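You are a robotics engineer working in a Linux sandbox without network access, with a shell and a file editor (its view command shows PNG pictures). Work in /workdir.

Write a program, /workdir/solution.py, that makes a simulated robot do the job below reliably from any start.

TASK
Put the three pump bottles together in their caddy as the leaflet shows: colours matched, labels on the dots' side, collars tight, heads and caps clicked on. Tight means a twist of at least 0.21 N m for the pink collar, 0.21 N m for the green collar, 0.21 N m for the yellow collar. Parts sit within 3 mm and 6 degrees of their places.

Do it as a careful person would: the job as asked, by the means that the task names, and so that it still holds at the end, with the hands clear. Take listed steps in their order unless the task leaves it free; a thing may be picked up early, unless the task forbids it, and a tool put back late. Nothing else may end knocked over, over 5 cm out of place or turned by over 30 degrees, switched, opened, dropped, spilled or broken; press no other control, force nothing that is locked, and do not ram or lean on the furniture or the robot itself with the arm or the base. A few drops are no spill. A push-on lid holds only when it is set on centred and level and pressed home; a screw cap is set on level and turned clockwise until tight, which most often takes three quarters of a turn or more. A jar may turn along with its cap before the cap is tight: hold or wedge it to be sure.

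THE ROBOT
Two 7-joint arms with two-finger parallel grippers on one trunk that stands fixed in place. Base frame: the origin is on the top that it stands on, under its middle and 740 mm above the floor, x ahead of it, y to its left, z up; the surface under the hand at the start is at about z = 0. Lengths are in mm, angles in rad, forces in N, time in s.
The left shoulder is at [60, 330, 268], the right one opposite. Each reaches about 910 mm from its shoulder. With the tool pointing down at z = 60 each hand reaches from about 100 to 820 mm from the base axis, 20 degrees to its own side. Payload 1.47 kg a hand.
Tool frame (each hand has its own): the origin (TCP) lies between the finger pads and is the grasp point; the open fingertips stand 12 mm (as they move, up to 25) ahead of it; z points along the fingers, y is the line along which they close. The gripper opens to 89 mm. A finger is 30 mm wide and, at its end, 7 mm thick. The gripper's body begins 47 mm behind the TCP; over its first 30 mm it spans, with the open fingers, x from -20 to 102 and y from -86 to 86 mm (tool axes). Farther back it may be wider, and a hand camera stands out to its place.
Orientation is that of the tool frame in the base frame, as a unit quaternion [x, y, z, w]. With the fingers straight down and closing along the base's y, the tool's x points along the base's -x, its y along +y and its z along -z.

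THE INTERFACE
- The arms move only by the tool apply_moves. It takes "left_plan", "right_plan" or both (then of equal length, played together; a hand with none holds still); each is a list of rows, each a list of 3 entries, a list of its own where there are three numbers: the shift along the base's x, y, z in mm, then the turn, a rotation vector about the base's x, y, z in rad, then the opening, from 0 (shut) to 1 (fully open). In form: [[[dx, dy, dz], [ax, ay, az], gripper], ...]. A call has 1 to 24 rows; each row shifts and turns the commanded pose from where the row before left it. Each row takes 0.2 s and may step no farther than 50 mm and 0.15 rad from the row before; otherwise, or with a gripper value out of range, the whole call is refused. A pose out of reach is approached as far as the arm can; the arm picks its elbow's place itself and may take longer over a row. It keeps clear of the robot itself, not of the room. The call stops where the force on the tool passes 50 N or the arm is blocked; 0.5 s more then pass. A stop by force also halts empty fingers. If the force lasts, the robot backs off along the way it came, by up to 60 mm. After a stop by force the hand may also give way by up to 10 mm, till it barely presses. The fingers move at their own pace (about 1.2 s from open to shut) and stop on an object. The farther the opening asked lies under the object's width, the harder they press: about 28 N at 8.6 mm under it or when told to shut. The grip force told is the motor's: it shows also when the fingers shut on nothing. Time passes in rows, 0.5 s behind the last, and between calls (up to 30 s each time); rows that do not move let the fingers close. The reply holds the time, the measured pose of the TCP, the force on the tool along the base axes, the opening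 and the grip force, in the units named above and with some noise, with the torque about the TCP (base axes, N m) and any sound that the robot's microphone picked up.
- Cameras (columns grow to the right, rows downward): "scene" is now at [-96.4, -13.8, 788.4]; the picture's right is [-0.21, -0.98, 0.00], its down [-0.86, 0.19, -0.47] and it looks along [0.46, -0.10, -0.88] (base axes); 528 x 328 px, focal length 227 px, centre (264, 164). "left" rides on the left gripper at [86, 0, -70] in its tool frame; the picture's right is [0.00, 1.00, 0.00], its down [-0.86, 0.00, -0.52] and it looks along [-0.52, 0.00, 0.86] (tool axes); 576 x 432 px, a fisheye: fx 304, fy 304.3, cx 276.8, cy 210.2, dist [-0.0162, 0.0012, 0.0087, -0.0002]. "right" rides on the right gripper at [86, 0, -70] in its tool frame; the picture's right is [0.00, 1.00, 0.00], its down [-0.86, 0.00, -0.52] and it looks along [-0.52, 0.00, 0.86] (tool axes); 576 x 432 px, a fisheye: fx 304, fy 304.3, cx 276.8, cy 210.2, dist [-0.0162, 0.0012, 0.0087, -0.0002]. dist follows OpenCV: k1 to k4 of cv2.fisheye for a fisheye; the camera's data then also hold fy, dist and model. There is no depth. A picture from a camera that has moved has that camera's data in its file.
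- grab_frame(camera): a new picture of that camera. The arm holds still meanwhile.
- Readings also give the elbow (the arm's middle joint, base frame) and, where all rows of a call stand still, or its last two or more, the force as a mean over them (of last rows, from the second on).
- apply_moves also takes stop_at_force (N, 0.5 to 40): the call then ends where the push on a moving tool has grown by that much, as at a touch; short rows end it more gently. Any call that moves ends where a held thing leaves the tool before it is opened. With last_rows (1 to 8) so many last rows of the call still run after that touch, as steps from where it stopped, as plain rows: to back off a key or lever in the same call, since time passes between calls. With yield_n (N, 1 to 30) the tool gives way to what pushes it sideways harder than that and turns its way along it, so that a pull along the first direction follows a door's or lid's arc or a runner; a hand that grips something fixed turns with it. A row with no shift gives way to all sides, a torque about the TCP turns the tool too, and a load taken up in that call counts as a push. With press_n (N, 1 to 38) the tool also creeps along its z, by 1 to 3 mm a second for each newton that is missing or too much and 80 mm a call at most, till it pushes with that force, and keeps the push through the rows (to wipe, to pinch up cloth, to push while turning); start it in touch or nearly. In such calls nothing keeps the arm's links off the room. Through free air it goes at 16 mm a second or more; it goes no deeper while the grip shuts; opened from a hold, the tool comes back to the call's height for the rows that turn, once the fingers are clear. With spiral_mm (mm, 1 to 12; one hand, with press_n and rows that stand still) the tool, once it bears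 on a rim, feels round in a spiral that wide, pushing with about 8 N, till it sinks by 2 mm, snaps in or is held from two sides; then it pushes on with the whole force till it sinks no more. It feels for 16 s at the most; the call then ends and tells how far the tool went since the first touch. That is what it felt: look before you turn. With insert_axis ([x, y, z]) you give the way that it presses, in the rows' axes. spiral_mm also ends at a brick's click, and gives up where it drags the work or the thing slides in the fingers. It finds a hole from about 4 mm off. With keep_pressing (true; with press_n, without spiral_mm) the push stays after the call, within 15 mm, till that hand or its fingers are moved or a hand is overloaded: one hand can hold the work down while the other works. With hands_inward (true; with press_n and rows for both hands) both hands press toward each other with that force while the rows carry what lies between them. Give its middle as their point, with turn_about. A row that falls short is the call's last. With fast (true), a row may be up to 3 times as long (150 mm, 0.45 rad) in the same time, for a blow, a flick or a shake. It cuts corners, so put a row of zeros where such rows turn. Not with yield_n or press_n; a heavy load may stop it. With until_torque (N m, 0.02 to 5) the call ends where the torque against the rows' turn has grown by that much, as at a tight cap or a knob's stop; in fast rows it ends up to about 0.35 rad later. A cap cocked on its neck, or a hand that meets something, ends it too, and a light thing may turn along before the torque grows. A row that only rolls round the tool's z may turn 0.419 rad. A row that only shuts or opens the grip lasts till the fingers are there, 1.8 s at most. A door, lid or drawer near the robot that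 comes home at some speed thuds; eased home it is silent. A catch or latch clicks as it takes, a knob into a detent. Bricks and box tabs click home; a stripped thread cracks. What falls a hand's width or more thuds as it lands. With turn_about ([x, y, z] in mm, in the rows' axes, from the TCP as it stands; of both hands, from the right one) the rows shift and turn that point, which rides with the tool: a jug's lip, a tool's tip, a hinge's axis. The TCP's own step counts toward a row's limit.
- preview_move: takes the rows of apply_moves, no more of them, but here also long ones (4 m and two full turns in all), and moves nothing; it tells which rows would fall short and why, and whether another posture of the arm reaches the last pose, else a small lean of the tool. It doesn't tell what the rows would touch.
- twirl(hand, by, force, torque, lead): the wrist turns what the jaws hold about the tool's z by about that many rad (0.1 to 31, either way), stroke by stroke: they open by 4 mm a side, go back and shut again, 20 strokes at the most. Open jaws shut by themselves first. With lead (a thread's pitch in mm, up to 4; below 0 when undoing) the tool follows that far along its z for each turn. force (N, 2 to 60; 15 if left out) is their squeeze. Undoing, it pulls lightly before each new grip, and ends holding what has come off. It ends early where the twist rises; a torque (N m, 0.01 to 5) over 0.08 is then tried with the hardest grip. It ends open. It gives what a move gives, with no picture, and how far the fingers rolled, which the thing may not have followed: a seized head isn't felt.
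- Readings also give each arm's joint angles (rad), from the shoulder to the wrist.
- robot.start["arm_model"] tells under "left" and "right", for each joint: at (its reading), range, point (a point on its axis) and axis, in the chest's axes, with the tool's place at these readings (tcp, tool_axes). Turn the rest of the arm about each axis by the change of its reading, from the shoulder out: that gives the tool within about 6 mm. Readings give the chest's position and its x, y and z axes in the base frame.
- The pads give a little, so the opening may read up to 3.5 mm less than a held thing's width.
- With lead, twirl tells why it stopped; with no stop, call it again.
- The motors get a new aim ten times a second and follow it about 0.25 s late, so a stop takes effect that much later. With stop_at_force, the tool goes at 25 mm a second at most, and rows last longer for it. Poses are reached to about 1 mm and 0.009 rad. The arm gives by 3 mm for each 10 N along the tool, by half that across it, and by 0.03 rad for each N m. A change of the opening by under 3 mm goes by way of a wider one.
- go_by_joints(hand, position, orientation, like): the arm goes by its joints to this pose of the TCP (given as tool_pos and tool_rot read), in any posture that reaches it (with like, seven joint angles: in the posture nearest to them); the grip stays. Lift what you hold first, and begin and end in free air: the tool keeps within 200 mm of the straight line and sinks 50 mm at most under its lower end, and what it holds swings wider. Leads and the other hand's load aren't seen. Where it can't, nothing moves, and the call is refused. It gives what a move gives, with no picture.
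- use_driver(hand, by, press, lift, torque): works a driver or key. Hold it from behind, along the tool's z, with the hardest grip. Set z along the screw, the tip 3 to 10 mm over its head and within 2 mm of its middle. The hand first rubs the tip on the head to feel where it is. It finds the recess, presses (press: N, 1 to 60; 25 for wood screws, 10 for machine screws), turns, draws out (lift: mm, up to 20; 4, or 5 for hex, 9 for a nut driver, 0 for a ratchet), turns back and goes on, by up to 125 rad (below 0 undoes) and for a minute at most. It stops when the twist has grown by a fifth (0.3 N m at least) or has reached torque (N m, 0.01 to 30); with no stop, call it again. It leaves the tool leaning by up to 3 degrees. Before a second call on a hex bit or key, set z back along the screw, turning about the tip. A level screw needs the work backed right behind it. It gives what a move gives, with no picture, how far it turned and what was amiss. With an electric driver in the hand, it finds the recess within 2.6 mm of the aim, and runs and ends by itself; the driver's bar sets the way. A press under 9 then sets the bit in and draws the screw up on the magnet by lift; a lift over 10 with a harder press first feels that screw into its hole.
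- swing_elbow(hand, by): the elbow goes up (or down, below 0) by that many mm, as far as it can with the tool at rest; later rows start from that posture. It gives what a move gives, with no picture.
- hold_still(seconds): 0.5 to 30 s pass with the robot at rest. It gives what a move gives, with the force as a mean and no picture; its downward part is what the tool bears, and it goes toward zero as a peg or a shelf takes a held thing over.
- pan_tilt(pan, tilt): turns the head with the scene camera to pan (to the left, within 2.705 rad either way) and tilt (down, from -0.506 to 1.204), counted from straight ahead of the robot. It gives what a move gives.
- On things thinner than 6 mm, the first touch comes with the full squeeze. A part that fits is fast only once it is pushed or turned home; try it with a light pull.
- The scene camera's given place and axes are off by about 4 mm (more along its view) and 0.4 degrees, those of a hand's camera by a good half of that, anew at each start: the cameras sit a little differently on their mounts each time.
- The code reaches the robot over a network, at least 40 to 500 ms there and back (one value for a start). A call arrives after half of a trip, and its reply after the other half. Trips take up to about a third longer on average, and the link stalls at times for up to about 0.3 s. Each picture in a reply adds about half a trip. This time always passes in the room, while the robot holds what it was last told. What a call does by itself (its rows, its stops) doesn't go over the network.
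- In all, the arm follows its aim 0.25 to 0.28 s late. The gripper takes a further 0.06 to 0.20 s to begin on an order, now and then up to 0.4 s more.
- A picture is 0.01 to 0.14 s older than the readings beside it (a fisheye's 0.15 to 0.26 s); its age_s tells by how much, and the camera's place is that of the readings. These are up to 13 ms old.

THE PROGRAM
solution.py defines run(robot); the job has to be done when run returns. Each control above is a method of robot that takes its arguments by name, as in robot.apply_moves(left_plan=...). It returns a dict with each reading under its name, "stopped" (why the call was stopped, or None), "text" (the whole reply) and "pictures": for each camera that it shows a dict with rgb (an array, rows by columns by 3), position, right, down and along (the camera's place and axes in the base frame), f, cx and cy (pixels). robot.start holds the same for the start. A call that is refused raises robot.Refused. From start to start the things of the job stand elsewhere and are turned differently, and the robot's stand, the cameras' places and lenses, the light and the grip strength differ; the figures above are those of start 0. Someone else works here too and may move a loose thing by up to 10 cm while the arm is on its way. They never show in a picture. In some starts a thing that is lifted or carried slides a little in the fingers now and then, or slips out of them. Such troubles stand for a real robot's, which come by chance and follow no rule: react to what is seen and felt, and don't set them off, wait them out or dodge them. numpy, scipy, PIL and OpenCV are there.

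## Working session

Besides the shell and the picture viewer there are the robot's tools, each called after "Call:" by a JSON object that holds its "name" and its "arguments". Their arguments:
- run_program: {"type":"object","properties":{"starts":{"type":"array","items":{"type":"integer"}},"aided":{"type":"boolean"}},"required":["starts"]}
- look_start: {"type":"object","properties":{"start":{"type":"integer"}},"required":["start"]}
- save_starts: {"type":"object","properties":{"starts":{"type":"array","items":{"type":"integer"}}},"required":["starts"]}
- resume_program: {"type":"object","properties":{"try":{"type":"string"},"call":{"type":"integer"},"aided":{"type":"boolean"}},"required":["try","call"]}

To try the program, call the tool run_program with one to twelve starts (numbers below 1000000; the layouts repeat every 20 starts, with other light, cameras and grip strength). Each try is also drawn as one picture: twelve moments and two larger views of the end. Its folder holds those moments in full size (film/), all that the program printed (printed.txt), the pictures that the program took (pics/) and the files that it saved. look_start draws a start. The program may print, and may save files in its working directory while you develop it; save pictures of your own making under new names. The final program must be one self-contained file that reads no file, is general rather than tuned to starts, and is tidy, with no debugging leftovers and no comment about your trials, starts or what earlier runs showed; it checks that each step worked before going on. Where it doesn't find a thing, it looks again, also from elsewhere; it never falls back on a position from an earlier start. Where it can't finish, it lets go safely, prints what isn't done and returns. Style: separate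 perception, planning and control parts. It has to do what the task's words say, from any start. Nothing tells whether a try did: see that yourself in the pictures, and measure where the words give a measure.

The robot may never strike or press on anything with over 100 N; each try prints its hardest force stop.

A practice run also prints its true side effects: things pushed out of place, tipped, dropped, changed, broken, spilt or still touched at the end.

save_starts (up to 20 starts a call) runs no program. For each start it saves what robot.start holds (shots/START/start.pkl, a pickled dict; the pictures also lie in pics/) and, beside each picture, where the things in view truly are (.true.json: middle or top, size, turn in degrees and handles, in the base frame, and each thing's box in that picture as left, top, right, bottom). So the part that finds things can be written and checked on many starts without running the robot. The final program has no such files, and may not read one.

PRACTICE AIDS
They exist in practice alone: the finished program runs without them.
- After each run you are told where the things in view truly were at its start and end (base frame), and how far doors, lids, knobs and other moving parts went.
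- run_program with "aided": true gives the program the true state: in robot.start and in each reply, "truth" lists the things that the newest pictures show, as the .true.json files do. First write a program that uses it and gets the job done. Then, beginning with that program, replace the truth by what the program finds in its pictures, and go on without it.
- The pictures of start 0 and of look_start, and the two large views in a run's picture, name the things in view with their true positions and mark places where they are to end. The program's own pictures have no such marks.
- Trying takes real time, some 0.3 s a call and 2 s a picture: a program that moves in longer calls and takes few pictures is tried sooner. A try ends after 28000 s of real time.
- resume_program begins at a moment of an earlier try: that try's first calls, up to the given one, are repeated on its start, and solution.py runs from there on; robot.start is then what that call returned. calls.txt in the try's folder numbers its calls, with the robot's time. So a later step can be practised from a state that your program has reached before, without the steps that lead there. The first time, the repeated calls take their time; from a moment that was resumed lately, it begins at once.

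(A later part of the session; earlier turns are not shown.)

```bash
cd /workdir; cat src/e_control.py
```

```text
# ======================================================================================
# Control
# ======================================================================================

class Setback(Exception):
    """A step did not work. It may work when it is tried again."""


class CaddyMoved(Setback):
    """The caddy is not where it was last seen."""


class Rig:
    """The robot's two arms with their cameras, and its latest readings."""

    MAX_ROWS = 24
    MAX_SWING = 1.1

    def __init__(self, robot, scene):
        self.robot, self.scene, self.reading = robot, scene, robot.start
        chest = make_pose(self.reading["chest position"], np.array(self.reading["chest axes"]).T)
        self.arms = {hand: Kinematics(robot.start["arm_model"][hand], chest) for hand in HANDS}
        self.openings = dict.fromkeys(HANDS, FULL_OPENING)
        self.biases = dict.fromkeys(HANDS, np.zeros(3))
        self.snapped = False

    def call(self, control, **arguments):
        """Runs one of the robot's controls; gives the reason why it stopped early, if it did."""
        try:
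            self.reading = getattr(self.robot, control)(**arguments)
        except self.robot.Refused as refusal:
            raise Setback(f"{control} was refused: {refusal}") from refusal
        self.snapped |= "snap" in str(self.reading.get("heard"))
        if any("out of reach" in name for name in self.reading):
            raise Setback("the arm fell short")
        return self.reading.get("stopped")

    def tool(self, hand):
        """The tool's pose, in line with the places that its camera's pictures give."""
        return make_pose(self.reading[f"{hand}_tool_pos"] + self.biases[hand],
                         Rotation.from_quat(self.reading[f"{hand}_tool_rot"]).as_matrix())

    def joints(self, hand):
        return np.array(self.reading[f"{hand}_joint angles"])

    def width(self, hand):
        return self.reading[f"{hand}_grip_width"]

    def steps(self, hand, steps, **options):
        """Plays (shift, turn) steps; gives the reason for a stop."""
        opening = self.openings[hand] / FULL_OPENING
        rows = [[shift.tolist(), rotation.tolist(), opening] for shift, rotation in steps]
        for start in range(0, len(rows), self.MAX_ROWS):
            stopped = self.call("apply_moves", **{f"{hand}_plan": rows[start:start + self.MAX_ROWS]}, **options)
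            if stopped:
                return stopped
        return None

    def rest(self, hand, rows=1, **options):
        return self.steps(hand, np.zeros((rows, 2, 3)), **options)

    def grip(self, hand, opening):
        self.openings[hand] = float(min(opening, FULL_OPENING))
        self.rest(hand)

    def move(self, hand, poses, **options):
        """Goes through the poses in free air."""
        if not poses:
            return
        poses = [self.tool(hand)] + sweep(self.tool(hand), poses[0]) + list(poses[1:])
        stopped = self.steps(hand, map(difference, poses[1:], poses), **options)
        if stopped or norm(self.tool(hand)[:3, 3] - poses[-1][:3, 3]) > 15:
            raise Setback(f"the {hand} hand did not arrive ({stopped})")

    def descend(self, hand, poses, body, floor):
        """Goes through the poses; slowly and by feel from where the body stays lower than the floor."""
        high = [index for index, pose in enumerate(poses, 1) if to_outer(pose, body.probes)[:, 2].min() >= floor - 1]
        self.move(hand, poses[:max(high, default=0)])
        clear = self.tool(hand)
        try:
            self.move(hand, poses[max(high, default=0):], stop_at_force=10.0)
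        except Setback:
            self.move(hand, [clear])
            raise

    def settle(self, hand, goal, tolerance=0.4):
        """Corrects the last millimetres, as far as the joints' friction lets it."""
        for attempt in range(6):
            shift, rotation = difference(goal, self.tool(hand))
            if norm(shift * [1, 1, 0.5]) < tolerance * (1 + attempt / 8) and norm(rotation) < 0.012:
                return
            self.move(hand, [shifted(goal, shift * (-0.25 if attempt else 0))] * 2)

    def feel(self, hand, goal, force, stride=5.0):
        """Goes straight towards the goal; tells whether that much force stopped the hand."""
        shift, rotation = difference(goal, self.tool(hand))
        count = math.ceil(max(norm(shift) / stride, norm(rotation) / TURN_STRIDE, 1e-6))
        return bool(self.steps(hand, [(shift / count, rotation / count)] * count, stop_at_force=force))

    def jump(self, hand, pose):
        """Goes by the joints to a pose high over the table, in the arm's natural posture; far ones in stages."""
        arm = self.arms[hand]
        end = arm.natural(pose)
        if end is None:
            raise Setback("the arm has no posture for it")
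        swing = heading(pose[:3, 3] - arm.base) - heading(self.tool(hand)[:3, 3] - arm.base)
        postures = np.linspace(self.joints(hand), end, int(abs(swing) / self.MAX_SWING) + 2)[1:]
        for joints, stage in zip(postures, [arm.forward(joints)[0] for joints in postures[:-1]] + [pose]):
            stopped = self.call("go_by_joints", hand=hand, position=stage[:3, 3].tolist(), like=joints.tolist(),
                                orientation=Rotation.from_matrix(stage[:3, :3]).as_quat().tolist())
            if stopped:
                raise Setback(f"the {hand} hand did not arrive ({stopped})")

    def photo(self, hand):
        """Adds a picture from the hand's camera to the scene."""
        self.rest(hand)
        picture = self.robot.grab_frame(camera=hand)["pictures"][hand]
        solids = []
        for each in HANDS:
            blocks = finger_blocks(self.width(each)) + (HAND_BODY + HAND_CAMERA) * (each != hand)
            solids += [Solid.of(blocks).at(self.tool(each)), Solid.of(self.arms[each].blocks(self.joints(each)))]
        view = self.scene.add_view(hand, picture, Solid.union(solids))
        self.biases[hand] = (view.told_pose @ inverse(CAMERA_MOUNT))[:3, 3] - self.reading[f"{hand}_tool_pos"]
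        return view


class Load:
    """A part in a hand: the grasp as it is believed to be now, and how and from where the part was taken."""

    def __init__(self, hand, part, grasp, origin):
        self.hand, self.part, self.grasp, self.origin = hand, part, grasp, origin
        self.first_hold = grasp.hold

    def tool_for(self, pose):
        return pose @ inverse(self.grasp.hold)

    @property
    def body(self):
        return Body(self.grasp.width, self.part, self.grasp.hold)

    @property
    def slide(self):
        return norm(self.part.at(self.grasp.hold).middle - self.part.at(self.first_hold).middle)


# How a part goes into its seat: the heights above it at which it is centred before it meets an opening,
# the height under which it has gone in, the force that ends the descent, and its play in the opening.
Mating = namedtuple("Mating", "gates inside force play")
MATINGS = {"bottle": Mating((33,), 3.0, 6.0, 1.2), "pump": Mating((100, 31), 3.0, 4.0, 2.0),
           "collar": Mating((46, 18), 12.4, 5.0, 1.0), "head": Mating((10.5,), 7.2, 4.0, 0.7),
           "cap": Mating((61, 29), 3.7, 6.0, 1.0)}
PRESS_FORCES = {"head": 12.0, "cap": 15.0}
COLLAR_TORQUE, COLLAR_PITCH = 0.3, 3.0


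class Hands:
    """Looking, picking, carrying and fitting, by one hand at a time while the other is parked."""

    def __init__(self, rig, scene, planner):
        self.rig, self.scene, self.planner = rig, scene, planner
        self.load = None

    # -- With the hand empty

    def rise(self, hand):
        """Brings the hand up to where the arm can swing freely."""
        rig, space, tool = self.rig, self.planner.workspace(hand), self.rig.tool(hand)
        entry = space.entry(tool)
        if norm(entry[:3, 3] - tool[:3, 3]) < 35 and tool_tilt(tool) < 0.2:
            return
        route = space.route(rig.joints(hand), tool, entry, Body(rig.width(hand)))
        if route is not None:
            rig.move(hand, route.poses)
            return
        back = backed_off(tool, 30 * (tool[2, 3] < 150))
        up = shifted(back, Z * (HIGH - back[2, 3]))
        rig.move(hand, sweep(tool, back) + sweep(back, up) + sweep(up, entry), stop_at_force=15.0)

    def park(self, hand):
        park = self.planner.parks[hand]
        if not self.planner.alike(self.rig.tool(hand), park):
            self.rise(hand)
            self.rig.jump(hand, park)

    def travel(self, hand, goal, opening=FULL_OPENING):
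        """Brings the hand to the goal in the posture that the planner counts on."""
        self.park(other_hand(hand))
        rig, space, body = self.rig, self.planner.workspace(hand), Body(opening)
        planned = space.route_from_entry(goal, body)
        route = space.route(rig.joints(hand), rig.tool(hand), goal, Body(max(opening, rig.width(hand))))
        if planned and (route is None or len(route.poses) > 30 or abs(route.joints - planned.joints).max() > 0.3):
            self.rise(hand)
            rig.jump(hand, space.entry(goal))
            route = planned
        if route is None:
            raise Setback("there is no clear way")
        rig.openings[hand] = opening
        rig.descend(hand, route.poses, body, space.floor)

    def look(self, place, distances, heading_cost=None, lowest=0.0, hands=None):
        """Takes pictures of a place from those horizontal distances, and gives them."""
        views = []
        for hand in hands or self.planner.hands_for(place):
            cost = heading_cost or towards(heading(self.rig.tool(hand)[:3, 1]) - math.pi / 2, 0.3)
            for poses in itertools.islice(self.planner.looks(hand, place, distances, cost, lowest), 3):
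                with contextlib.suppress(Setback):
                    for pose in poses:
                        self.travel(hand, pose)
                        views.append(self.rig.photo(hand))
                    return views
        return views

    def take(self, hand, part, grasp):
        """Goes from over the part down round it, and shuts the fingers."""
        rig = self.rig
        tool = part.pose @ inverse(grasp.hold)
        hover = backed_off(tool, standoff(part, grasp))
        rig.settle(hand, hover, 1.5)
        if rig.feel(hand, backed_off(tool, 2.5), 7.0):
            rig.move(hand, [hover])
            raise Setback("the fingers met something on the way to it")
        rig.settle(hand, tool, 0.9)
        rig.grip(hand, 0)
        width = rig.width(hand)
        nozzle_between = part.kind == "head" and grasp.attitude is not None
        if not -3.5 < width - grasp.width < (7.5 if nozzle_between else 2):
            rig.grip(hand, grasp.opening)
            rig.move(hand, [hover])
            raise Setback(f"the fingers shut to {width} mm")
        tool = rig.tool(hand)
        grasp = grasp._replace(hold=clamped(inverse(tool) @ part.pose, part), width=width)
        self.load = Load(hand, part, grasp, tool @ grasp.hold)

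    def pick(self, hand, part, grasp):
        """Takes hold of the part after a last look at it, and lifts it."""
        scene, planned = self.scene, part.pose
        self.travel(hand, backed_off(planned @ inverse(grasp.hold), standoff(part, grasp)), grasp.opening)
        if scene.still_there(part, self.rig.photo(hand).number) is False:
            scene.lose(part, part.middle)
            raise Setback("it is no longer where it was")
        grasp = self.planner.adjusted(grasp, planned, scene.refine(part).pose, part.kind)
        if grasp is None:
            raise Setback("it lies otherwise than it seemed")
        self.take(hand, part, grasp)
        lifted = shifted(self.rig.tool(hand), Z * lift_height(part))
        scene.lose(part, part.middle)
        self.carry([lifted])
        if part.kind == "head" and grasp.attitude is None:
            self.look_past_load(spin=0.15)

    # -- With a load

    @contextlib.contextmanager
    def holding(self):
        """Makes sure, after a move, that the part is still between the fingers."""
        load, rig = self.load, self.rig
        try:
            yield load.hand
        finally:
            if rig.width(load.hand) < load.grasp.width - 3:
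                rig.rest(load.hand, 3)
            if rig.width(load.hand) < 3:
                self.scene.lose(load.part, load.part.at(rig.tool(load.hand) @ load.grasp.hold).middle)
                self.load = None
                raise Setback("it slipped out of the fingers")

    def carry(self, poses, floor=0.0):
        with self.holding() as hand:
            self.rig.descend(hand, poses, self.load.body, floor)

    def feel(self, goal, force, stride=5.0):
        with self.holding() as hand:
            return self.rig.feel(hand, goal, force, stride)

    def look_past_load(self, spin=0.01):
        """Takes a picture, reads from it how the part sits in the hand, and gives it."""
        load = self.load
        with self.holding() as hand:
            view = self.rig.photo(hand)
        tool = self.rig.tool(hand)
        load.grasp = load.grasp._replace(hold=self.scene.fit_hold(load.part, tool, load.grasp.hold, view, spin))
        view.robot_solid = Solid.union([view.robot_solid, load.part.at(tool @ load.grasp.hold).solid])
        return view

    def deliver(self):
        """Carries the part to over its seat or a free spot; gives the pose that it is to get there."""
        load, space = self.load, self.planner.workspace(self.load.hand)
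        delivery = self.planner.delivery(space, self.rig.joints(load.hand), self.rig.tool(load.hand),
                                         load.part, load.grasp)
        if delivery is None:
            raise Setback("there is no clear way to carry it")
        self.carry(delivery.route.poses, space.floor)
        return delivery.goal

    def let_go(self):
        """Opens the fingers and draws the hand back."""
        load, rig = self.load, self.rig
        tool = rig.tool(load.hand)
        rig.grip(load.hand, max(load.grasp.width + 10, load.grasp.opening))
        self.load = None
        self.scene.moved(load.part, tool @ load.grasp.hold)
        rig.move(load.hand, [backed_off(tool, standoff(load.part, load.grasp))])

    def set_down(self, goal):
        """Lowers the part from over the goal till it rests, and lets go."""
        load = self.load
        self.look_past_load()
        tool = load.tool_for(goal)
        self.carry([shifted(tool, Z * (self.rig.tool(load.hand)[2, 3] - tool[2, 3]))])
        if not self.feel(shifted(tool, Z * 4), 4.0):
            self.feel(shifted(tool, Z * -6), 3.0, 1.5)
        self.let_go()

    def put_back(self):
        """Returns the part to where it was taken from, or else to a free spot."""
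        load, rig, space = self.load, self.rig, self.planner.workspace(self.load.hand)
        over = shifted(load.tool_for(load.origin), Z * lift_height(load.part.at(load.origin)))
        route = space.route(rig.joints(load.hand), rig.tool(load.hand), over, load.body)
        if route is None:
            load.grasp = load.grasp._replace(attitude=rig.tool(load.hand)[:3, :3])
            self.set_down(self.deliver())
        else:
            self.carry(route.poses, space.floor)
            self.set_down(load.origin)

    def put_down_here(self):
        """Lowers the part by feel onto whatever is under it, and lets go."""
        tool = self.rig.tool(self.load.hand)
        self.feel(shifted(tool, -Z * to_outer(tool, self.load.body.probes)[:, 2].min()), 4.0)
        self.let_go()

    # -- Putting together

    def aim(self, goal):
        """Measures the seat and the part in the hand together; gives the tool's pose at the seat."""
        load, rig = self.load, self.rig
        over = rig.tool(load.hand)
        views = []
        beyond = self.planner.overhead_pose(load, rig.joints(load.hand), over)
        if beyond is not None:
            self.carry(beyond + beyond[-1:])
            views.append(self.look_past_load())
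            self.carry(beyond[-2::-1] + [over])
        views.append(self.look_past_load())
        if load.part.kind in ("collar", "head") and load.slide > 4.5:
            raise Setback("it has slid too far in the fingers")
        if not self.scene.follow_set(load.part.colour, views):
            raise CaddyMoved("the caddy is no longer where it was")
        seat = self.scene.seat(load.part)
        if load.part.kind not in ("bottle", "head"):
            seat[:3, :3] = goal[:3, :3]
        return load.tool_for(seat)

    def lower_into(self, tool):
        """Lowers the part into its seat. Where it meets a rim, it tries again a little to the side.

        Gives the tool's pose at the seat as it was found, or None.
        """
        load = self.load
        mating = MATINGS[load.part.kind]
        height = self.rig.tool(load.hand)[2, 3] - tool[2, 3]
        ahead = heading(tool[:3, 1]) - math.pi / 2
        self.carry([shifted(tool, Z * height)])
        for offset in [np.zeros(3)] + [1.3 * mating.play * level(ahead + way * TAU / 4) for way in (0, 2, 1, 3)]:
            aim = shifted(tool, offset)
            for gate in (gate for gate in mating.gates if gate < height):
                if self.feel(shifted(aim, Z * gate), mating.force):
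                    break
                with self.holding() as hand:
                    self.rig.settle(hand, shifted(aim, Z * gate), mating.play / 2)
            else:
                self.feel(shifted(aim, Z * (mating.inside - 5)), mating.force, 1.0 if mating.gates[-1] < 20 else 2.5)
            height = self.rig.tool(load.hand)[2, 3] - tool[2, 3]
            if height < mating.inside:
                return aim
            height = min([gate for gate in mating.gates if gate > height], default=height + 3) + 0.1
            self.carry([shifted(aim, Z * height)])
        return None

    def press_home(self, tool):
        """Pushes a head or a cap down; tells whether it clicked."""
        for force in PRESS_FORCES[self.load.part.kind] * np.array([1, 1, 1.3, 1.7]):
            if not self.rig.snapped:
                self.feel(shifted(tool, Z * -force / 3), float(force), 1.0)
        return self.rig.snapped

    def screw_on(self, tool):
        """Turns the collar down its thread till the twist is well over what counts as tight.

        A collar that jams at once or never gets tight is undone again. Tells whether it is tight.
        """
        rig, hand = self.rig, self.load.hand
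        rig.rest(hand, 4, press_n=6.0)
        rolled = 0.0
        for _ in range(4):
            stopped = rig.call("twirl", hand=hand, by=2 * TAU, force=15.0, torque=COLLAR_TORQUE, lead=COLLAR_PITCH)
            rolled += rig.reading["fingers rolled"]
            if "torque asked for" in str(stopped):
                if rolled > 1.5 * TAU:
                    return True
                break
            rig.feel(hand, make_pose(tool[:3, 3] + Z * 2.5, rig.tool(hand)[:3, :3]), 5.0)
        rig.call("twirl", hand=hand, by=-min(rolled + TAU, 4 * TAU), force=40.0, lead=-COLLAR_PITCH)
        rig.grip(hand, 0)
        return False

    def fasten(self, tool):
        kind = self.load.part.kind
        return self.screw_on(tool) if kind == "collar" else kind not in PRESS_FORCES or self.press_home(tool)

    def fit(self):
        """Puts the part in the hand into its seat, makes it fast and lets go."""
        goal = self.deliver()
        hand = self.load.hand
        height = self.rig.tool(hand)[2, 3]
        for _ in range(3):
            self.rig.snapped = False
            tool = self.lower_into(self.aim(goal))
            if tool is not None and self.fasten(tool):
                self.let_go()
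                return
            tool = self.rig.tool(hand)
            self.carry([shifted(tool, Z * (height - tool[2, 3]))])
        raise Setback("it does not go on")

    def turn_head(self, hand, head, grasp, angle):
        """Turns a head on its pump about the vertical."""
        self.travel(hand, backed_off(head.pose @ inverse(grasp.hold), standoff(head, grasp)), grasp.opening)
        self.take(hand, head, grasp)
        count = math.ceil(abs(angle) / 0.05)
        try:
            self.rig.steps(hand, [(np.zeros(3), Z * angle / count)] * count, until_torque=0.15)
        finally:
            self.let_go()
```

```bash
cd /workdir; cat src/f_job.py; cat dev.py; cat lab.py off.py top.py
```

```text
# ======================================================================================
# The job
# ======================================================================================

class Job:
    """Works through the leaflet's steps, checking each part before going on."""

    TRIES = 8
    HEIGHT_TOLERANCE, LEAN_TOLERANCE, NOZZLE_TOLERANCE = 3.5, 0.09, 0.06

    def __init__(self, robot):
        self.scene = Scene()
        self.rig = Rig(robot, self.scene)
        self.planner = Planner(self.scene, self.rig.arms)
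        self.hands = Hands(self.rig, self.scene, self.planner)
        self.troubles = {}  # the last setback with each part

    # -- Finding things

    def photograph_table(self):
        for hand in HANDS:
            for pose in self.planner.survey_poses(hand):
                with contextlib.suppress(Setback):
                    self.hands.park(other_hand(hand))
                    self.hands.rise(hand)
                    if self.rig.openings[hand] < FULL_OPENING:
                        self.rig.grip(hand, FULL_OPENING)
                    self.rig.jump(hand, pose)
                    self.rig.photo(hand)

    def survey(self):
        """Finds the furniture and the parts, and learns how the cameras sit."""
        scene = self.scene
        for _ in range(3):
            scene.views.clear()
            self.photograph_table()
            missing = scene.find_furniture()
            if not missing:
                break
        if missing not in (None, scene.leaflet):
            raise Setback(f"the {missing.name} is not to be seen")
        scene.find_parts()
        for hand in reversed(HANDS):
            for side in (-Y, Y):
                facing = towards(heading(scene.caddy.pose[:3, :3] @ side))
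                self.hands.look(to_outer(scene.caddy.pose, Z * 42), (140, 20), facing, hands=[hand])
        scene.calibrate()
        if scene.orient_caddy() < 0.15:
            self.look_for_dots()

    def look_for_dots(self):
        caddy = self.scene.caddy.pose
        for side, x in itertools.product((-1, 1), POCKETS.values()):
            self.hands.look(to_outer(caddy, [x, side * 42, 20]), (120,), towards(heading(caddy[:3, 1] * -side)))
        if self.scene.orient_caddy() < 0.1:
            raise Setback("the caddy's dots are not to be seen")

    def find_caddy_again(self):
        first = self.scene.view_count
        self.photograph_table()
        self.scene.find_set(first)

    def new_side(self, part):
        """A cost of headings that favours facing a bottle's label, or else a side not yet seen closely."""
        if part.kind == "bottle" and part.pose is not None and abs(part.pose[2, 1]) < 0.6:
            return towards(heading(part.pose[:3, 1]))
        place = part.last_place if part.pose is None else part.middle
        seen = [heading(place - view.eye) for view in self.scene.views
                if view.number >= part.since and 50 < norm((place - view.eye)[:2]) < 170 and view.project(place)[1]]
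        return lambda looking: -2 * min((abs(wrap(looking - angle)) for angle in seen), default=0)

    def locate(self, part):
        """Looks at a loose part from near by till its pose is sure; searches the table if it is not there."""
        scene, searched = self.scene, False
        for attempt in range(7):
            first = scene.view_count
            if part.pose is not None:
                place = part.middle
                self.hands.look(place, (140, 60) if attempt else (105, 25), self.new_side(part) if attempt else None)
            elif part.last_place is not None and attempt < 2:
                place = part.last_place * [1, 1, 0]
                self.hands.look(place, (170, 40), self.new_side(part), lowest=290)
            elif not searched:
                part.since, searched = first, True
                self.photograph_table()
                scene.find(part)
                continue
            else:
                break
            fit = scene.update(part, first)
            scene.update_neighbours(part, place, first)
            if part.pose is None or norm((part.middle - place)[:2]) > 25:
                continue
            sides_known = fit.lead > 0.4 or part.kind not in ("bottle", "head")
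            if attempt >= 4 or sides_known and fit.quality > GOOD_FIT - 0.12 * (part.kind == "pump"):
                return
        if part.pose is None:
            raise Setback("it is not to be seen")

    # -- Checking

    def inspect(self, part, hand):
        """Looks at a part just put in place; gives the pictures and its Offset, or None if they do not show it.

        Labels are looked at from the dots' side. Nozzles show best from behind, against the table.
        """
        scene = self.scene
        seat, views, offset = scene.seat(part), [self.rig.photo(hand)], None
        looks = {"bottle": [(Y, 150)], "head": [(-Y, 85)]}.get(part.kind, [None])
        for look in looks + [(Y, 110), (-Y, 130)]:
            if look is not None:
                facing = towards(heading(seat[:3, :3] @ look[0]))
                views = self.hands.look(part.at(seat).middle, look[1:], facing, hands=[hand, other_hand(hand)]) or views
            scene.follow_set(part.colour, views)
            offset = scene.seat_offset(part, views)
            if offset and abs(offset.height) < self.HEIGHT_TOLERANCE and offset.lean < self.LEAN_TOLERANCE:
                return views, offset
        return views, None

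    def check(self, part, hand, grasp):
        """Takes the part as seated if it looks so, or if it has clicked or got tight there."""
        scene = self.scene
        views, offset = self.inspect(part, hand)
        seat = scene.seat(part)
        if part.kind in ("bottle", "pump") and offset is None:
            raise Setback("it does not sit in its place")
        if part.kind == "bottle" and scene.label_score(part, seat, views) < -0.3:
            raise Setback("its label faces the wrong way")
        part.seated = True
        try:
            for _ in range(2):
                if part.kind == "head" and offset and abs(offset.turn) > self.NOZZLE_TOLERANCE:
                    part.pose = seat @ make_pose(rotation=turn(Z * offset.turn))
                    self.hands.turn_head(hand, part, grasp, -offset.turn)
                    offset = self.inspect(part, hand)[1]
        finally:
            part.pose = scene.seat(part)
        if offset is None:
            print(f"The {part.name} is fast, but does not look right.")

    # -- Assembling

    def move(self, part, plan):
        """Takes the part into its seat or onto a free spot, as planned."""
        hand, grasp = plan
        attempt = hand, part.pose @ inverse(grasp.hold)
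        try:
            self.hands.pick(hand, part, grasp)
            load = self.hands.load
            if grasp.attitude is not None:
                self.hands.set_down(self.hands.deliver())
                return
            self.hands.fit()
        except Setback:
            self.planner.failures.append(attempt)
            raise
        self.check(part, hand, load.grasp._replace(hold=load.first_hold))

    def make_room(self, part):
        """Puts aside a neighbour that keeps the fingers from the part."""
        neighbours = [other for other in self.scene.loose_parts() if other is not part and other.kind != "pump"
                      and other.solid.distance(part.cloud).min() < 70]
        for other in sorted(neighbours, key=lambda other: other.solid.distance(part.cloud).min()):
            self.locate(other)
            plan = self.planner.grasp(other, aside=True)
            if plan is not None:
                self.move(other, plan)
                return
        raise Setback("there is no way to take it")

    def install(self, part):
        """Brings one part into its seat, standing it up or moving it to a better place first if need be."""
        for _ in range(self.TRIES):
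            if part.seated:
                return
            try:
                self.locate(part)
                if self.scene.rests_in_seat(part):
                    part.pose, part.seated = self.scene.seat(part), True
                    return
                plan = self.planner.grasp(part)
                if plan is None:
                    self.make_room(part)
                else:
                    self.move(part, plan)
            except Setback as setback:
                self.troubles[part] = setback
                self.free_hand()
                if isinstance(setback, CaddyMoved):
                    self.find_caddy_again()

    def free_hand(self):
        """Puts down what is still held."""
        for put_down in (self.hands.put_back, self.hands.put_back, self.hands.put_down_here, self.hands.let_go):
            if self.hands.load:
                with contextlib.suppress(Setback):
                    put_down()

    def assemble(self):
        parts = self.scene.parts
        for step, kind in enumerate(STEPS):
            for colour in COLOURS * 2:
                if step == 0 or parts[STEPS[step - 1], colour].seated:
                    self.install(parts[kind, colour])

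    def finish(self):
        """Takes the hands clear and tells what is not done."""
        self.free_hand()
        for hand in HANDS:
            with contextlib.suppress(Setback):
                self.hands.rise(hand)
        missing = [part for part in self.scene.parts.values() if not part.seated]
        for part in missing:
            print(f"Not done: the {part.name}: {self.troubles.get(part, 'an earlier step is not done')}.")
        if not missing:
            print("All three bottles are put together.")


def run(robot):
    job = Job(robot)
    try:
        job.survey()
        job.assemble()
    except Setback as setback:
        print(f"Stopped: {setback}.")
    job.finish()


# ---- DEV HOOKS ----
import pickle, time, traceback, os
np.set_printoptions(precision=1, suppress=True, linewidth=250)
cv2.setNumThreads(1)
_LOG = open('log.txt', 'w'); _CL = open('calls.log', 'w')
_TN = {'bottle': 'bottle', 'pump': 'pump', 'collar': 'collar', 'head': 'pump head', 'cap': 'travel cap'}
_S = {'t': 0, 'n': 0, 'truth': {}, 'job': None}
def log(*a): print(f"{_S['t']:.0f}s #{_S['n']}", *a, file=_LOG, flush=True)
_print = print
def print(*a, **k):
    if 'file' not in k: log('PRINT', *a)
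    _print(*a, **k)
def _centre(kind, pose):
    return to_outer(pose, {'bottle': [0, 0, 53], 'pump': [0, 0, -33.5], 'collar': [0, 0, 9], 'head': [0, -3, 7.5], 'cap': [0, 0, 32], 'caddy': [0, 0, 20]}[kind])
def _truth(th): return _S['truth'].get((th.colour + ' ' + _TN[th.kind]) if th.colour else 'bottle caddy')
def _err(th, pose=None):
    pose = th.pose if pose is None else pose; t = _truth(th)
    if pose is None: return 'LOST' + (f' true {t["centre"]}' if t else '')
    if t is None: return f'{_centre(th.kind, pose)} tilt {np.degrees(tilt_of(pose)):.0f}'
    y = f" yaw{np.degrees(wrap(heading(pose[:3, 0]) - np.radians(t['yaw']))):+.0f}" if th.kind in ('bottle', 'head', 'caddy') and t['tilt'] < 5 else ''
    return f"err{_centre(th.kind, pose) - t['centre']} tilt {t['tilt']}{np.degrees(tilt_of(pose)) - t['tilt']:+.0f}{y}"
class _Proxy:
    def __init__(s, robot):
        s.robot, s.start, s.Refused = robot, dict(robot.start), robot.Refused
        s.out = None if getattr(robot, 'replay', 0) else open('replies.pkl', 'wb'); s.note('start', {}, s.start)
    def note(s, name, kw, r):
        _S['t'] = r.get('time_s', _S['t'])
        job = _S['job']; held = job and job.hands.load and _truth(job.hands.load.part)
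        for t in r.get('truth') or []:
            old = _S['truth'].get(t['name'])
            if old and 'centre' in t and old is not held and (norm(np.subtract(t['centre'], old['centre'])) > 3 or abs(t.get('tilt', 0) - old.get('tilt', 0)) > 5):
                log('TRUTH MOVE', t['name'], old['centre'], old['yaw'], old.get('tilt'), '->', t['centre'], t['yaw'], t.get('tilt'))
            _S['truth'][t['name']] = t
        h = kw.get('hand') or kw.get('camera') or ('left' if 'left_plan' in kw else 'right')
        rows = kw.get(h + '_plan'); held = job and job.hands.load and _truth(job.hands.load.part)
        extra = {k: v for k, v in r.items() if not k.startswith(('left_', 'right_', 'chest', 'head', 'stopped in')) and v is not None and k not in ('text', 'truth', 'pictures', 'time_s', 'arm_model', 'taken') and 'joints allow' not in k}
        if extra.get('stopped'): extra['stopped'] = extra['stopped'].split('; the commanded')[0].replace('the force on the tool changed by as much as was asked', 'FORCE')
        if h + '_tool_pos' in r:
            T = make_pose(r[h + '_tool_pos'], Rotation.from_quat(r[h + '_tool_rot']).as_matrix())
            _print(_S['n'], _S['t'], name[:5], h[0], f'{len(rows)}x{np.sum([x[0] for x in rows], 0)}' if rows else '', {k: v for k, v in kw.items() if k[:4] in ('stop', 'pres', 'by', 'unti')} or '',
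                   r[h + '_tool_pos'], f'y{heading(T[:3, 1]) - math.pi / 2:.2f} t{tool_tilt(T):.2f}', 'F', r[h + '_wrist_force'], 'M', r[h + '_moment'], 'w', r[h + '_grip_width'], extra or '',
                   np.round(r[h + '_joint angles'], 2).tolist() if name == 'go_by_joints' or extra.get('stopped') else '', f"held {to_inner(T, held['centre'])} {held['tilt']}" if held else '', file=_CL, flush=True)
        if extra.get('heard') not in (None, 'snap'): log('HEARD', extra['heard'])
        if s.out:
            rec = dict(r); rec['pictures'] = {c: dict(p, rgb=None) for c, p in (r.get('pictures') or {}).items()} if name == 'grab_frame' else {}
            pickle.dump((name, kw, rec), s.out); s.out.flush()
    def __getattr__(s, name):
        def call(**kw):
            r = getattr(s.robot, name)(**kw); _S['n'] += 1; s.note(name, kw, r); return r
        return call
def _after(cls, name, text):
    f = getattr(cls, name)
    def g(self, *a, **k):
        t = time.process_time(); r = f(self, *a, **k); out = text(self, r, *a); t = time.process_time() - t
        if out: log(name, out, f'({t:.0f}s cpu)' if t > 3 else '')
        return r
    setattr(cls, name, g)
def _surveyed(job, r):
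    return '\n   ' + '\n   '.join([f'caddy {_err(job.scene.caddy)} leaflet {job.scene.leaflet.pose is not None} boards {len(job.scene.boards)} rack {job.scene.rack.pose is not None}'] + [f'{p.name} LOST' for p in job.scene.parts.values() if p.pose is None])
_after(Job, 'survey', _surveyed)
_after(Scene, 'orient_caddy', lambda s, r: f'{r:.2f}')
_after(Scene, 'update', lambda s, r, p, first: f'{p.name} q{r.quality:.2f} lead{r.lead:.2f} since{p.since} {_err(p)}')
_after(Planner, 'grasp', lambda s, r, p, *a: 'NONE' if r is None else f'{p.name} {r[0]} tilt{np.degrees(tool_tilt(p.pose @ inverse(r[1].hold))):.0f}>{"seat" if r[1].attitude is None else round(np.degrees(tool_tilt(r[1].attitude)))} open{r[1].opening:.0f}')
_after(Hands, 'pick', lambda s, r, h, p, g: f'w{s.load.grasp.width} {_err(p, s.rig.tool(h) @ s.load.grasp.hold)}')
_after(Scene, 'fit_hold', lambda s, r, p, tool, hold, view, spin: f'v{view.number} d{to_outer(r, p.shape.middle) - to_outer(hold, p.shape.middle)} {np.degrees(difference(r, hold)[1])} {_err(p, tool @ r)}')
_follow = Scene.follow
def _f(s, th, riders, views):
    p = th.pose; q = _follow(s, th, riders, views); log('  follow', th.name, f'q{q:.2f} d{(th.pose - p)[:2, 3]} {_err(th)}'); return q
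Scene.follow = _f
_feel = Hands.feel
def _g(s, goal, force, stride=5.0):
    load = s.load; r = _feel(s, goal, force, stride)
    if load.grasp.attitude is None and (r or stride < 5):
        log('  feel', force, 'touch' if r else 'free', 'h%.1f' % ((s.rig.tool(load.hand) @ load.grasp.hold)[2, 3] - SEAT_HEIGHTS[load.part.kind]), 'off', (s.rig.tool(load.hand) - goal)[:2, 3], 'snap' * s.rig.snapped)
    return r
Hands.feel = _g
_after(Hands, 'screw_on', lambda s, r, t: f'{r} {_truth(s.load.part)}')
_install = Job.install
def _in(s, p):
    if not p.seated: _install(s, p); log('install', f'{p.name} seated={p.seated} {_err(p)}\n')
Job.install = _in
_run = run
_init = Job.__init__
def _i(s, robot): _init(s, robot); _S['job'] = s
Job.__init__ = _i
def run(robot):
    try: _run(_Proxy(robot))
    except Exception:
        log(traceback.format_exc()); _print(traceback.format_exc()[-600:])
    log('END cpu %.0f' % time.process_time())
_after(Scene, 'seat_offset', lambda s, r, p, v: f'{p.name} {r and np.array([r[0], np.degrees(r[1]), np.degrees(r[2])])} {_err(p, s.seat(p))}')
_after(Scene, 'label_score', lambda s, r, *a: f'{r:.2f}')
_after(Scene, 'still_there', lambda s, r, p, first: f'{p.name} {r} {_err(p)}' if r is False else '')
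_after(Scene, 'find_furniture', lambda s, r: f'{r and r.name} table {s.table.ravel()}')
_after(Scene, 'find_set', lambda s, r, f: _err(s.caddy))
_after(Hands, 'look', lambda s, r, *a: '' if r else 'NO LOOK')
_after(Hands, 'turn_head', lambda s, r, *a: 'TURNED')
def _sb(s, text): Exception.__init__(s, text); log('SETBACK', text[:170])
Setback.__init__ = _sb
from top import *
import json,glob
def picview(sc,run,n,width=89):
    f=glob.glob(f'{run}/pics/{n:03d}_*.png')[0]; p=json.load(open(f[:-3]+'json')); p['rgb']=cv2.imread(f)[...,::-1]
    h='left' if 'left' in f.split('/')[-1] else 'right'
    T=make_pose(p['position'],Rotation.from_matrix(np.column_stack([p['right'],p['down'],p['along']])).as_matrix())@inverse(CAMERA_MOUNT)
    m=[l for l in open(run+'/calls.log') if l.startswith(f'{n-1} ')]
    if m: width=float(m[0].split(' w ')[1].split()[0])
    pl=Planner(sc,KIN); o=other_hand(h); q=KIN[h].natural(T)
    S=[Solid.of(finger_blocks(width)).at(T),Solid.of(KIN[o].blocks(KIN[o].natural(pl.parks[o]))),Body(89).solid.at(pl.parks[o])]+([Solid.of(KIN[h].blocks(q))] if q is not None else [])
    v=sc.add_view(h,p,Solid.union(S)); v.name=n; v.tool=T; return v
def picnums(run): return [n for n in sorted(int(f.split('/')[-1].split('_')[0]) for f in glob.glob(run+'/pics/*.png')) if n>0 and glob.glob(f'{run}/pics/{n:03d}_[lr]*.png')]
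def surveyed(run,n=16):
    sc=Scene()
    for k in picnums(run)[:n]: picview(sc,run,k)
    sc.learn_table_colour(); return sc
import functools,ast,re
@functools.lru_cache(None)
def _maps(run):
    g=[int(l.split()[0]) for l in open(run+'/calls.txt') if 'grab_frame' in l]
    W={}
    for l in open(run+'/calls.log'):
        if ' w ' in l: W[int(l.split()[0])]=float(l.split(' w ')[1].split()[0])
    return g,picnums(run),W
def byview(sc,run,k,load=None):
    g,p,W=_maps(run); n=p[k]
    f=glob.glob(f'{run}/pics/{n:03d}_*.png')[0]; pic=json.load(open(f[:-3]+'json')); pic['rgb']=cv2.imread(f)[...,::-1]
    h='left' if 'left' in f.split('/')[-1] else 'right'
    T=make_pose(pic['position'],Rotation.from_matrix(np.column_stack([pic['right'],pic['down'],pic['along']])).as_matrix())@inverse(CAMERA_MOUNT)
    pl=Planner(sc,KIN); o=other_hand(h); q=KIN[h].natural(T)
    S=[Solid.of(finger_blocks(W.get(g[k]-1,89))).at(T),Solid.of(KIN[o].blocks(KIN[o].natural(pl.parks[o]))),Body(89).solid.at(pl.parks[o])]+([Solid.of(KIN[h].blocks(q))] if q is not None else [])
    v=sc.add_view(h,pic,Solid.union(S)); v.name=k; v.tool=T; v.call=g[k]; return v
def viewof(run,call): return int(np.searchsorted(_maps(run)[0],call,'right'))-1
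def scene_of(run):
    f='/tmp/u_'+run.split('/')[-1]+'.pkl'
    if os.path.exists(f):
        sc=pickle.load(open(f,'rb'))
        for t in [sc.caddy,sc.rack,sc.leaflet,sc.post,*sc.boards,*sc.parts.values()]: t.shape=SHAPES[t.kind]
        return sc
    sc=Scene()
    for k in range(16): byview(sc,run,k)
    sc.find_furniture(); sc.find_parts()
    for k in range(16,24): byview(sc,run,k)
    sc.calibrate(); sc.orient_caddy(); pickle.dump(sc,open(f,'wb')); return sc
def stage(sc,kind,col):
    for k in STEPS:
        for c in COLOURS:
            p=sc.parts[k,c]
            if (k,c)==(kind,col): return p
            p.pose=sc.seat(p); p.seated=True
def whole(v,text=''):
    im=np.clip(v.image[...,::-1]*1.4,0,255).astype(np.uint8); cv2.putText(im,f'{v.name} #{v.call} {text}',(3,14),0,.5,(0,255,255)); return im
import pickle,time,sys,os
os.environ['OPENBLAS_NUM_THREADS']='1'
exec(''.join(open('/workdir/src/'+f).read() for f in sorted(os.listdir('/workdir/src')) if f[0] in 'abcd' and f.endswith('.py')))
cv2.setNumThreads(1)
from sh import mosaic
np.set_printoptions(precision=2,suppress=True,linewidth=200)
STARTS=(100,101,103,104,105,106,110,111,112,113,117,119)
_st=pickle.load(open('/workdir/shots/3/start.pkl','rb'))
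KIN={h:Kinematics(_st['arm_model'][h],make_pose(_st['chest position'])) for h in HANDS}
TN={'bottle':'bottle','pump':'pump','collar':'collar','head':'pump head','cap':'travel cap'}
def rsolid(r,hand,p):
    S=[]
    for h in HANDS:
        T=make_pose(r[h+'_tool_pos'],Rotation.from_quat(r[h+'_tool_rot']).as_matrix())
        S+=[Solid.of(finger_blocks(r[h+'_grip_width'])+(HAND_BODY+HAND_CAMERA if h!=hand else [])).at(T),Solid.of(KIN[h].blocks(np.array(r[h+'_joint angles'])))]
    return Solid.union(S)
def addv(sc,shots,f):
    for n,h,p,_,r in shots:
        if f(n): v=sc.add_view(h,p,rsolid(r,h,p)); v.name=n
def tcentre(th):
    c={'bottle':[0,0,53],'pump':[0,0,-33.5],'collar':[0,0,9],'head':[0,-3,7.5],'cap':[0,0,32],'caddy':[0,0,20]}[th.kind]; return to_outer(th.pose,c)
def err(th,T):
    t=T.get((th.colour+' '+TN[th.kind]) if th.colour else 'bottle caddy')
    if th.pose is None: return 'LOST',True
    e=tcentre(th)-t['centre']; tl=np.degrees(tilt_of(th.pose))-t['tilt']; y=np.degrees(wrap(heading(th.pose[:3,0])-np.radians(t['yaw']))) if th.kind in('bottle','head','caddy') and t['tilt']<5 else 0
    return f'{e} tilt {t["tilt"]}{tl:+.0f} yaw{y:+.0f}',(norm(e)>2.2 or abs(tl)>5 or abs(y)>(12 if th.kind=='head' else 3))
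def draw(th,v,sc,px=300,reach=3,pad=14):
    P=outline(th,v)[0]; uv=v.project(P)[0]; c=(uv.max(0)+uv.min(0))/2; k=px/(np.ptp(uv,axis=0).max()+pad); A=np.array([[k,0,px/2-k*c[0]],[0,k,px/2-k*c[1]]])
    im=cv2.warpAffine(np.clip(v.image[...,::-1]*1.4,0,255).astype(np.uint8),A,(px,px),flags=cv2.INTER_CUBIC)
    f=lambda uv,col:[cv2.circle(im,(int(round(p[0])),int(round(p[1]))),1,col,-1) for p in uv@A[:,:2].T+A[:,2]]
    f(uv,(255,255,0)); e=sc.edges(th,[v],reach)[0]
    if len(e.offsets): f(v.project(e.points+e.normals/norm(e.normals)[:,None]**2*e.offsets[:,None])[0],(0,0,255))
    cv2.putText(im,f'{th.name} {getattr(v,"name",v.number)}',(3,12),0,.45,(0,255,255)); return im
from off import *
COL={'pink':(160,90,255),'green':(60,200,60),'yellow':(0,220,240),None:(130,130,130),'wood':(120,160,200)}
def top(sc,centre=(360,-100),span=1300,px=800,tools=()):
    im=np.full((px,px,3),40,np.uint8); k=px/span
    f=lambda P:np.column_stack([px/2-(P[:,1]-centre[1])*k,px/2-(P[:,0]-centre[0])*k]).round().astype(np.int32)
    for th in sc.boards+sorted(sc.things(),key=lambda t:t.middle[2]):
        for b in th.shape.blocks:
            h=cv2.convexHull(f(to_outer(th.pose,b.vertices())))
            cv2.fillConvexPoly(im,h,COL[th.colour] if th.kind!='cap' else tuple(int(c*.5+120) for c in COL[th.colour])); cv2.polylines(im,[h],True,(0,0,0))
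        if th.kind in('caddy','bottle'): p=f(to_outer(th.pose,np.array([[0,-38 if th.kind=='caddy' else -23,50]])))[0]; cv2.circle(im,tuple(map(int,p)),3,(255,255,255),-1)
    for a in KIN.values(): cv2.circle(im,tuple(map(int,f(a.base[None])[0])),int(64*k),(200,200,200),1)
    for T,op in tools:
        for b in finger_blocks(op)+HAND_BODY+HAND_CAMERA: cv2.polylines(im,[cv2.convexHull(f(to_outer(T,b.vertices())))],True,(255,255,0))
    return im
def load(s):
    sc=pickle.load(open(f'/tmp/sc{s}.pkl','rb'))
    for p in sc.parts.values(): p.shape=SHAPES[p.kind]
    return sc
```

```bash
cd /workdir; ls /tmp/*.pkl | head -30; ls runs | tail -12; cat slides.py | head -30; cat t6.py; cat mc.py; cat t7.py; cp -r src src_019
```

```text
/tmp/pv.pkl
/tmp/pv2.pkl
/tmp/pv3.pkl
/tmp/sc100.pkl
/tmp/sc101.pkl
/tmp/sc102.pkl
/tmp/sc103.pkl
/tmp/sc104.pkl
/tmp/sc105.pkl
/tmp/sc106.pkl
/tmp/sc107.pkl
/tmp/sc110.pkl
/tmp/sc111.pkl
/tmp/sc112.pkl
/tmp/sc113.pkl
/tmp/sc117.pkl
/tmp/sc119.pkl
/tmp/u110.pkl
/tmp/u_019_start108.pkl
/tmp/u_019_start110.pkl
/tmp/u_019_start113.pkl
/tmp/u_019_start118.pkl
015_start100
016_start100
017_start106
018_start110
019_start108
019_start109
019_start110
019_start111
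019_start113
019_start114
019_start116
019_start118
import re,sys,glob,numpy as np
for d in sorted(glob.glob(sys.argv[1]+'*')):
    prev=None
    names={int(m[1]):m[2] for m in re.finditer(r'#(\d+) grasp (\w+ \w+)',open(d+'/log.txt').read())}
    for l in open(d+'/calls.log'):
        m=re.search(r'held \[(.*?)\] (\d+)',l)
        if not m: prev=None; continue
        p=np.array(m[1].split(),float); n=int(l.split()[0]); t=int(m[2]); w=float(l.split(' w ')[1].split()[0]); tt=float(re.search(r' t(\d\.\d\d)',l)[1])
        if prev is None: first=n
        if prev is not None and 'stop_at' not in l and 'twirl' not in l and w<prev[2]+5 and (np.linalg.norm(p-prev[0])>2.2 or abs(t-prev[1])>2 and tt<.02):
            print(d[-3:],n,f'+{n-first}',names[max(k for k in names if k<n)],prev[0],prev[1],'->',p,t,'w',w,re.search(r'\d+x\[.*?\]',l)[0])
        prev=(p,t,w)
# planner test on all 20 layouts, from truth of the saved starts plus surveyed scenes
from top import *
def simulate(sc,pl,p,out,seat=True):
    for step in range(4):
        t=time.time(); L=next((l for h in pl.hands_for(p.middle) for l in pl.looks(h,p.middle,(105,25),lambda a:0)),None); t1=time.time(); r=pl.grasp(p); dt=time.time()-t1
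        if r is None: out.append(f'{p.name}: NONE {dt:.0f}s at {p.middle.round()} tilt {np.degrees(tilt_of(p.pose)):.0f}'); return False
        h,g=r; tool=p.pose@inverse(g.hold); sp=pl.workspace(h,[p]); gap=sp.gap(tool,Body(g.opening))
        if L is None or g.attitude is not None or gap<5 or dt>3 or tool_tilt(tool)>.05 or t1-t>2: out.append(f'{p.name} {h[0]} r{norm((p.middle-KIN[h].base)[:2]):.0f} tilt{np.degrees(tool_tilt(tool)):.0f}>{"seat" if g.attitude is None else round(np.degrees(tool_tilt(g.attitude)))} gap{gap:.1f} op{g.opening:.0f} {dt:.1f}s look {L and int(L[0][2,3])} {t1-t:.1f}s')
        if g.attitude is None: return True
        q=sp.route_from_entry(backed_off(tool,standoff(p,g)),Body(g.opening)).joints; lifted=shifted(tool,Z*lift_height(p)); q=sp.trace(q,sweep(backed_off(tool,standoff(p,g)),tool)+sweep(tool,lifted),Body(g.opening),1)
        p.pose=pl.delivery(sp,q,lifted,p,g).goal
        if tilt_of(p.pose)<.7: p.pose=make_pose([*p.middle[:2],0 if p.cloud[:,2].min()<4 else 8],turn(Z*heading(p.pose[:3,0])))
    return False
def clean(sc):
    for p in sc.parts.values():
        if p.pose is not None and .001<tilt_of(p.pose)<.3: m=p.middle; p.pose=make_pose([m[0],m[1],min((0,8,116),key=lambda z:abs(z-p.pose[2,3]))],turn(Z*heading(p.pose[:3,0])))
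    return sc
if __name__=='__main__':
  for s in map(int,sys.argv[1:]):
    sc=clean(load(s)); pl=Planner(sc,KIN); out=[]; t0=time.time()
    for k in STEPS:
        for c in COLOURS:
            p=sc.parts[k,c]
            if p.pose is not None: simulate(sc,pl,p,out)
            p.pose=sc.seat(p); p.seated=True
    print(s,f'{time.time()-t0:.0f}s',*out,sep='\n    ',flush=True)
# Monte-Carlo: a part lies or stands at a random place, at the stage at which it is needed
from t7 import *
def random_case(seed):
    rng=np.random.default_rng(seed); s=rng.choice([100,101,102,103,104,105,106,107,110,111,112,113,117,119]); k=rng.choice(STEPS); c=rng.choice(COLOURS)
    sc,pl,p=upto(s,k,c); mode=rng.choice(['up','lie','lie','down'] if k in('collar','head','cap') else ['lie'] if k=='pump' else ['up','lie'])
    others=Solid.union([t.solid for t in sc.things([p])]+[Solid.of(K.blocks(K.zero)).only([0,-1]) for K in KIN.values()]); boards=Solid.union(b.solid for b in sc.boards)
    while True:
        xy=np.array([rng.uniform(50,sc.table[1,0]-120),rng.uniform(sc.table[0,1]+150,sc.table[1,1]-150),0])
        if rng.random()<.5: xy=sc.caddy.pose[:3,3]+[*rng.normal(0,110,2),0]
        R=turn(Z*rng.uniform(0,TAU))@turn(X*{'up':0,'lie':math.pi/2,'down':math.pi}[mode])@turn(Z*(rng.uniform(-1.8,1.8)+math.pi if k=='head' and mode=='lie' else rng.integers(4)*TAU/4))
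        if k=='pump': R=turn(Z*rng.uniform(0,TAU))@turn(X*(math.pi/2-0.09))
        V=p.shape.vertices@R.T; T=make_pose(xy-R@p.shape.middle*[1,1,0]-Z*V[:,2].min(),R); C=to_outer(T,p.shape.cloud)
        d=boards.distance(C*[1,1,0]+Z*4)
        if d.min()<0:
            if d.max()>0: continue
            T=shifted(T,Z*8); C=C+Z*8
        gap=others.distance(C).min()
        if gap>0.5 and 40<xy[0]<sc.table[1,0]-100: break
    p.pose=T; return s,sc,pl,p,mode,gap
if __name__=='__main__':
  for seed in range(int(sys.argv[1]),int(sys.argv[2])):
    s,sc,pl,p,mode,gap=random_case(seed); out=[]; t=time.time(); m=p.middle
    near=min(sc.things([p]),key=lambda t:t.solid.distance(p.cloud).min()).name
    ok=simulate(sc,pl,p,out)
    print(seed,s,'OK' if ok else 'FAIL',p.kind,mode,m.round(),'gap %.0f'%gap,near,'r%.0f'%min(norm((m-K.base)[:2]) for K in KIN.values()),'%.0fs'%(time.time()-t),len(out),'' if ok else out,flush=True)
from t6 import *
def upto(s,kind,col):
    sc=clean(load(s)); pl=Planner(sc,KIN)
    for k in STEPS:
        for c in COLOURS:
            p=sc.parts[k,c]
            if (k,c)==(kind,col): return sc,pl,p
            p.pose=sc.seat(p); p.seated=True
def why(sc,pl,p,n=12):
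    rows=[]
    for cost,g in grasp_candidates(p):
        T=p.pose@inverse(g.hold)
        for h in HANDS:
            if norm((p.middle-KIN[h].base)[:2])>REACH: continue
            sp=SP.setdefault((id(sc),h),None) or pl.workspace(h,[p]); SP[id(sc),h]=sp
            reach=abs(to_outer(g.hold,p.shape.cloud)[:,1]).max(); b=Body(2*reach+7)
            rows.append((sp.gap(T,b),h,T,g,b,sp))
    rows.sort(key=lambda r:-r[0]); bulk=p.shape.cloud[p.shape.solid.only([0]).distance(p.shape.cloud)<.1]
    for gap,h,T,g,b,sp in rows[:n]:
        P=to_outer(T,b.probes); print(h,'gap %.1f robot %.1f tilt %.0f'%(gap,sp.robot.distance(P).min(),np.degrees(tool_tilt(T))),'self %.1f'%Body(g.width).distance(inverse(g.hold),bulk),'reach',sp.reaches(T,b),'back',[round(sp.gap(backed_off(T,k),b),1) for k in (25,55)],'closing',g.hold[1,:3])
    return rows
SP={}
if __name__=='__main__':
    sc,pl,p=upto(105,'head','yellow'); print(p.pose); rows=why(sc,pl,p)
    cv2.imwrite('v/a.png',top(sc,(150,-200),420,700,[(rows[0][2],30)]))
```

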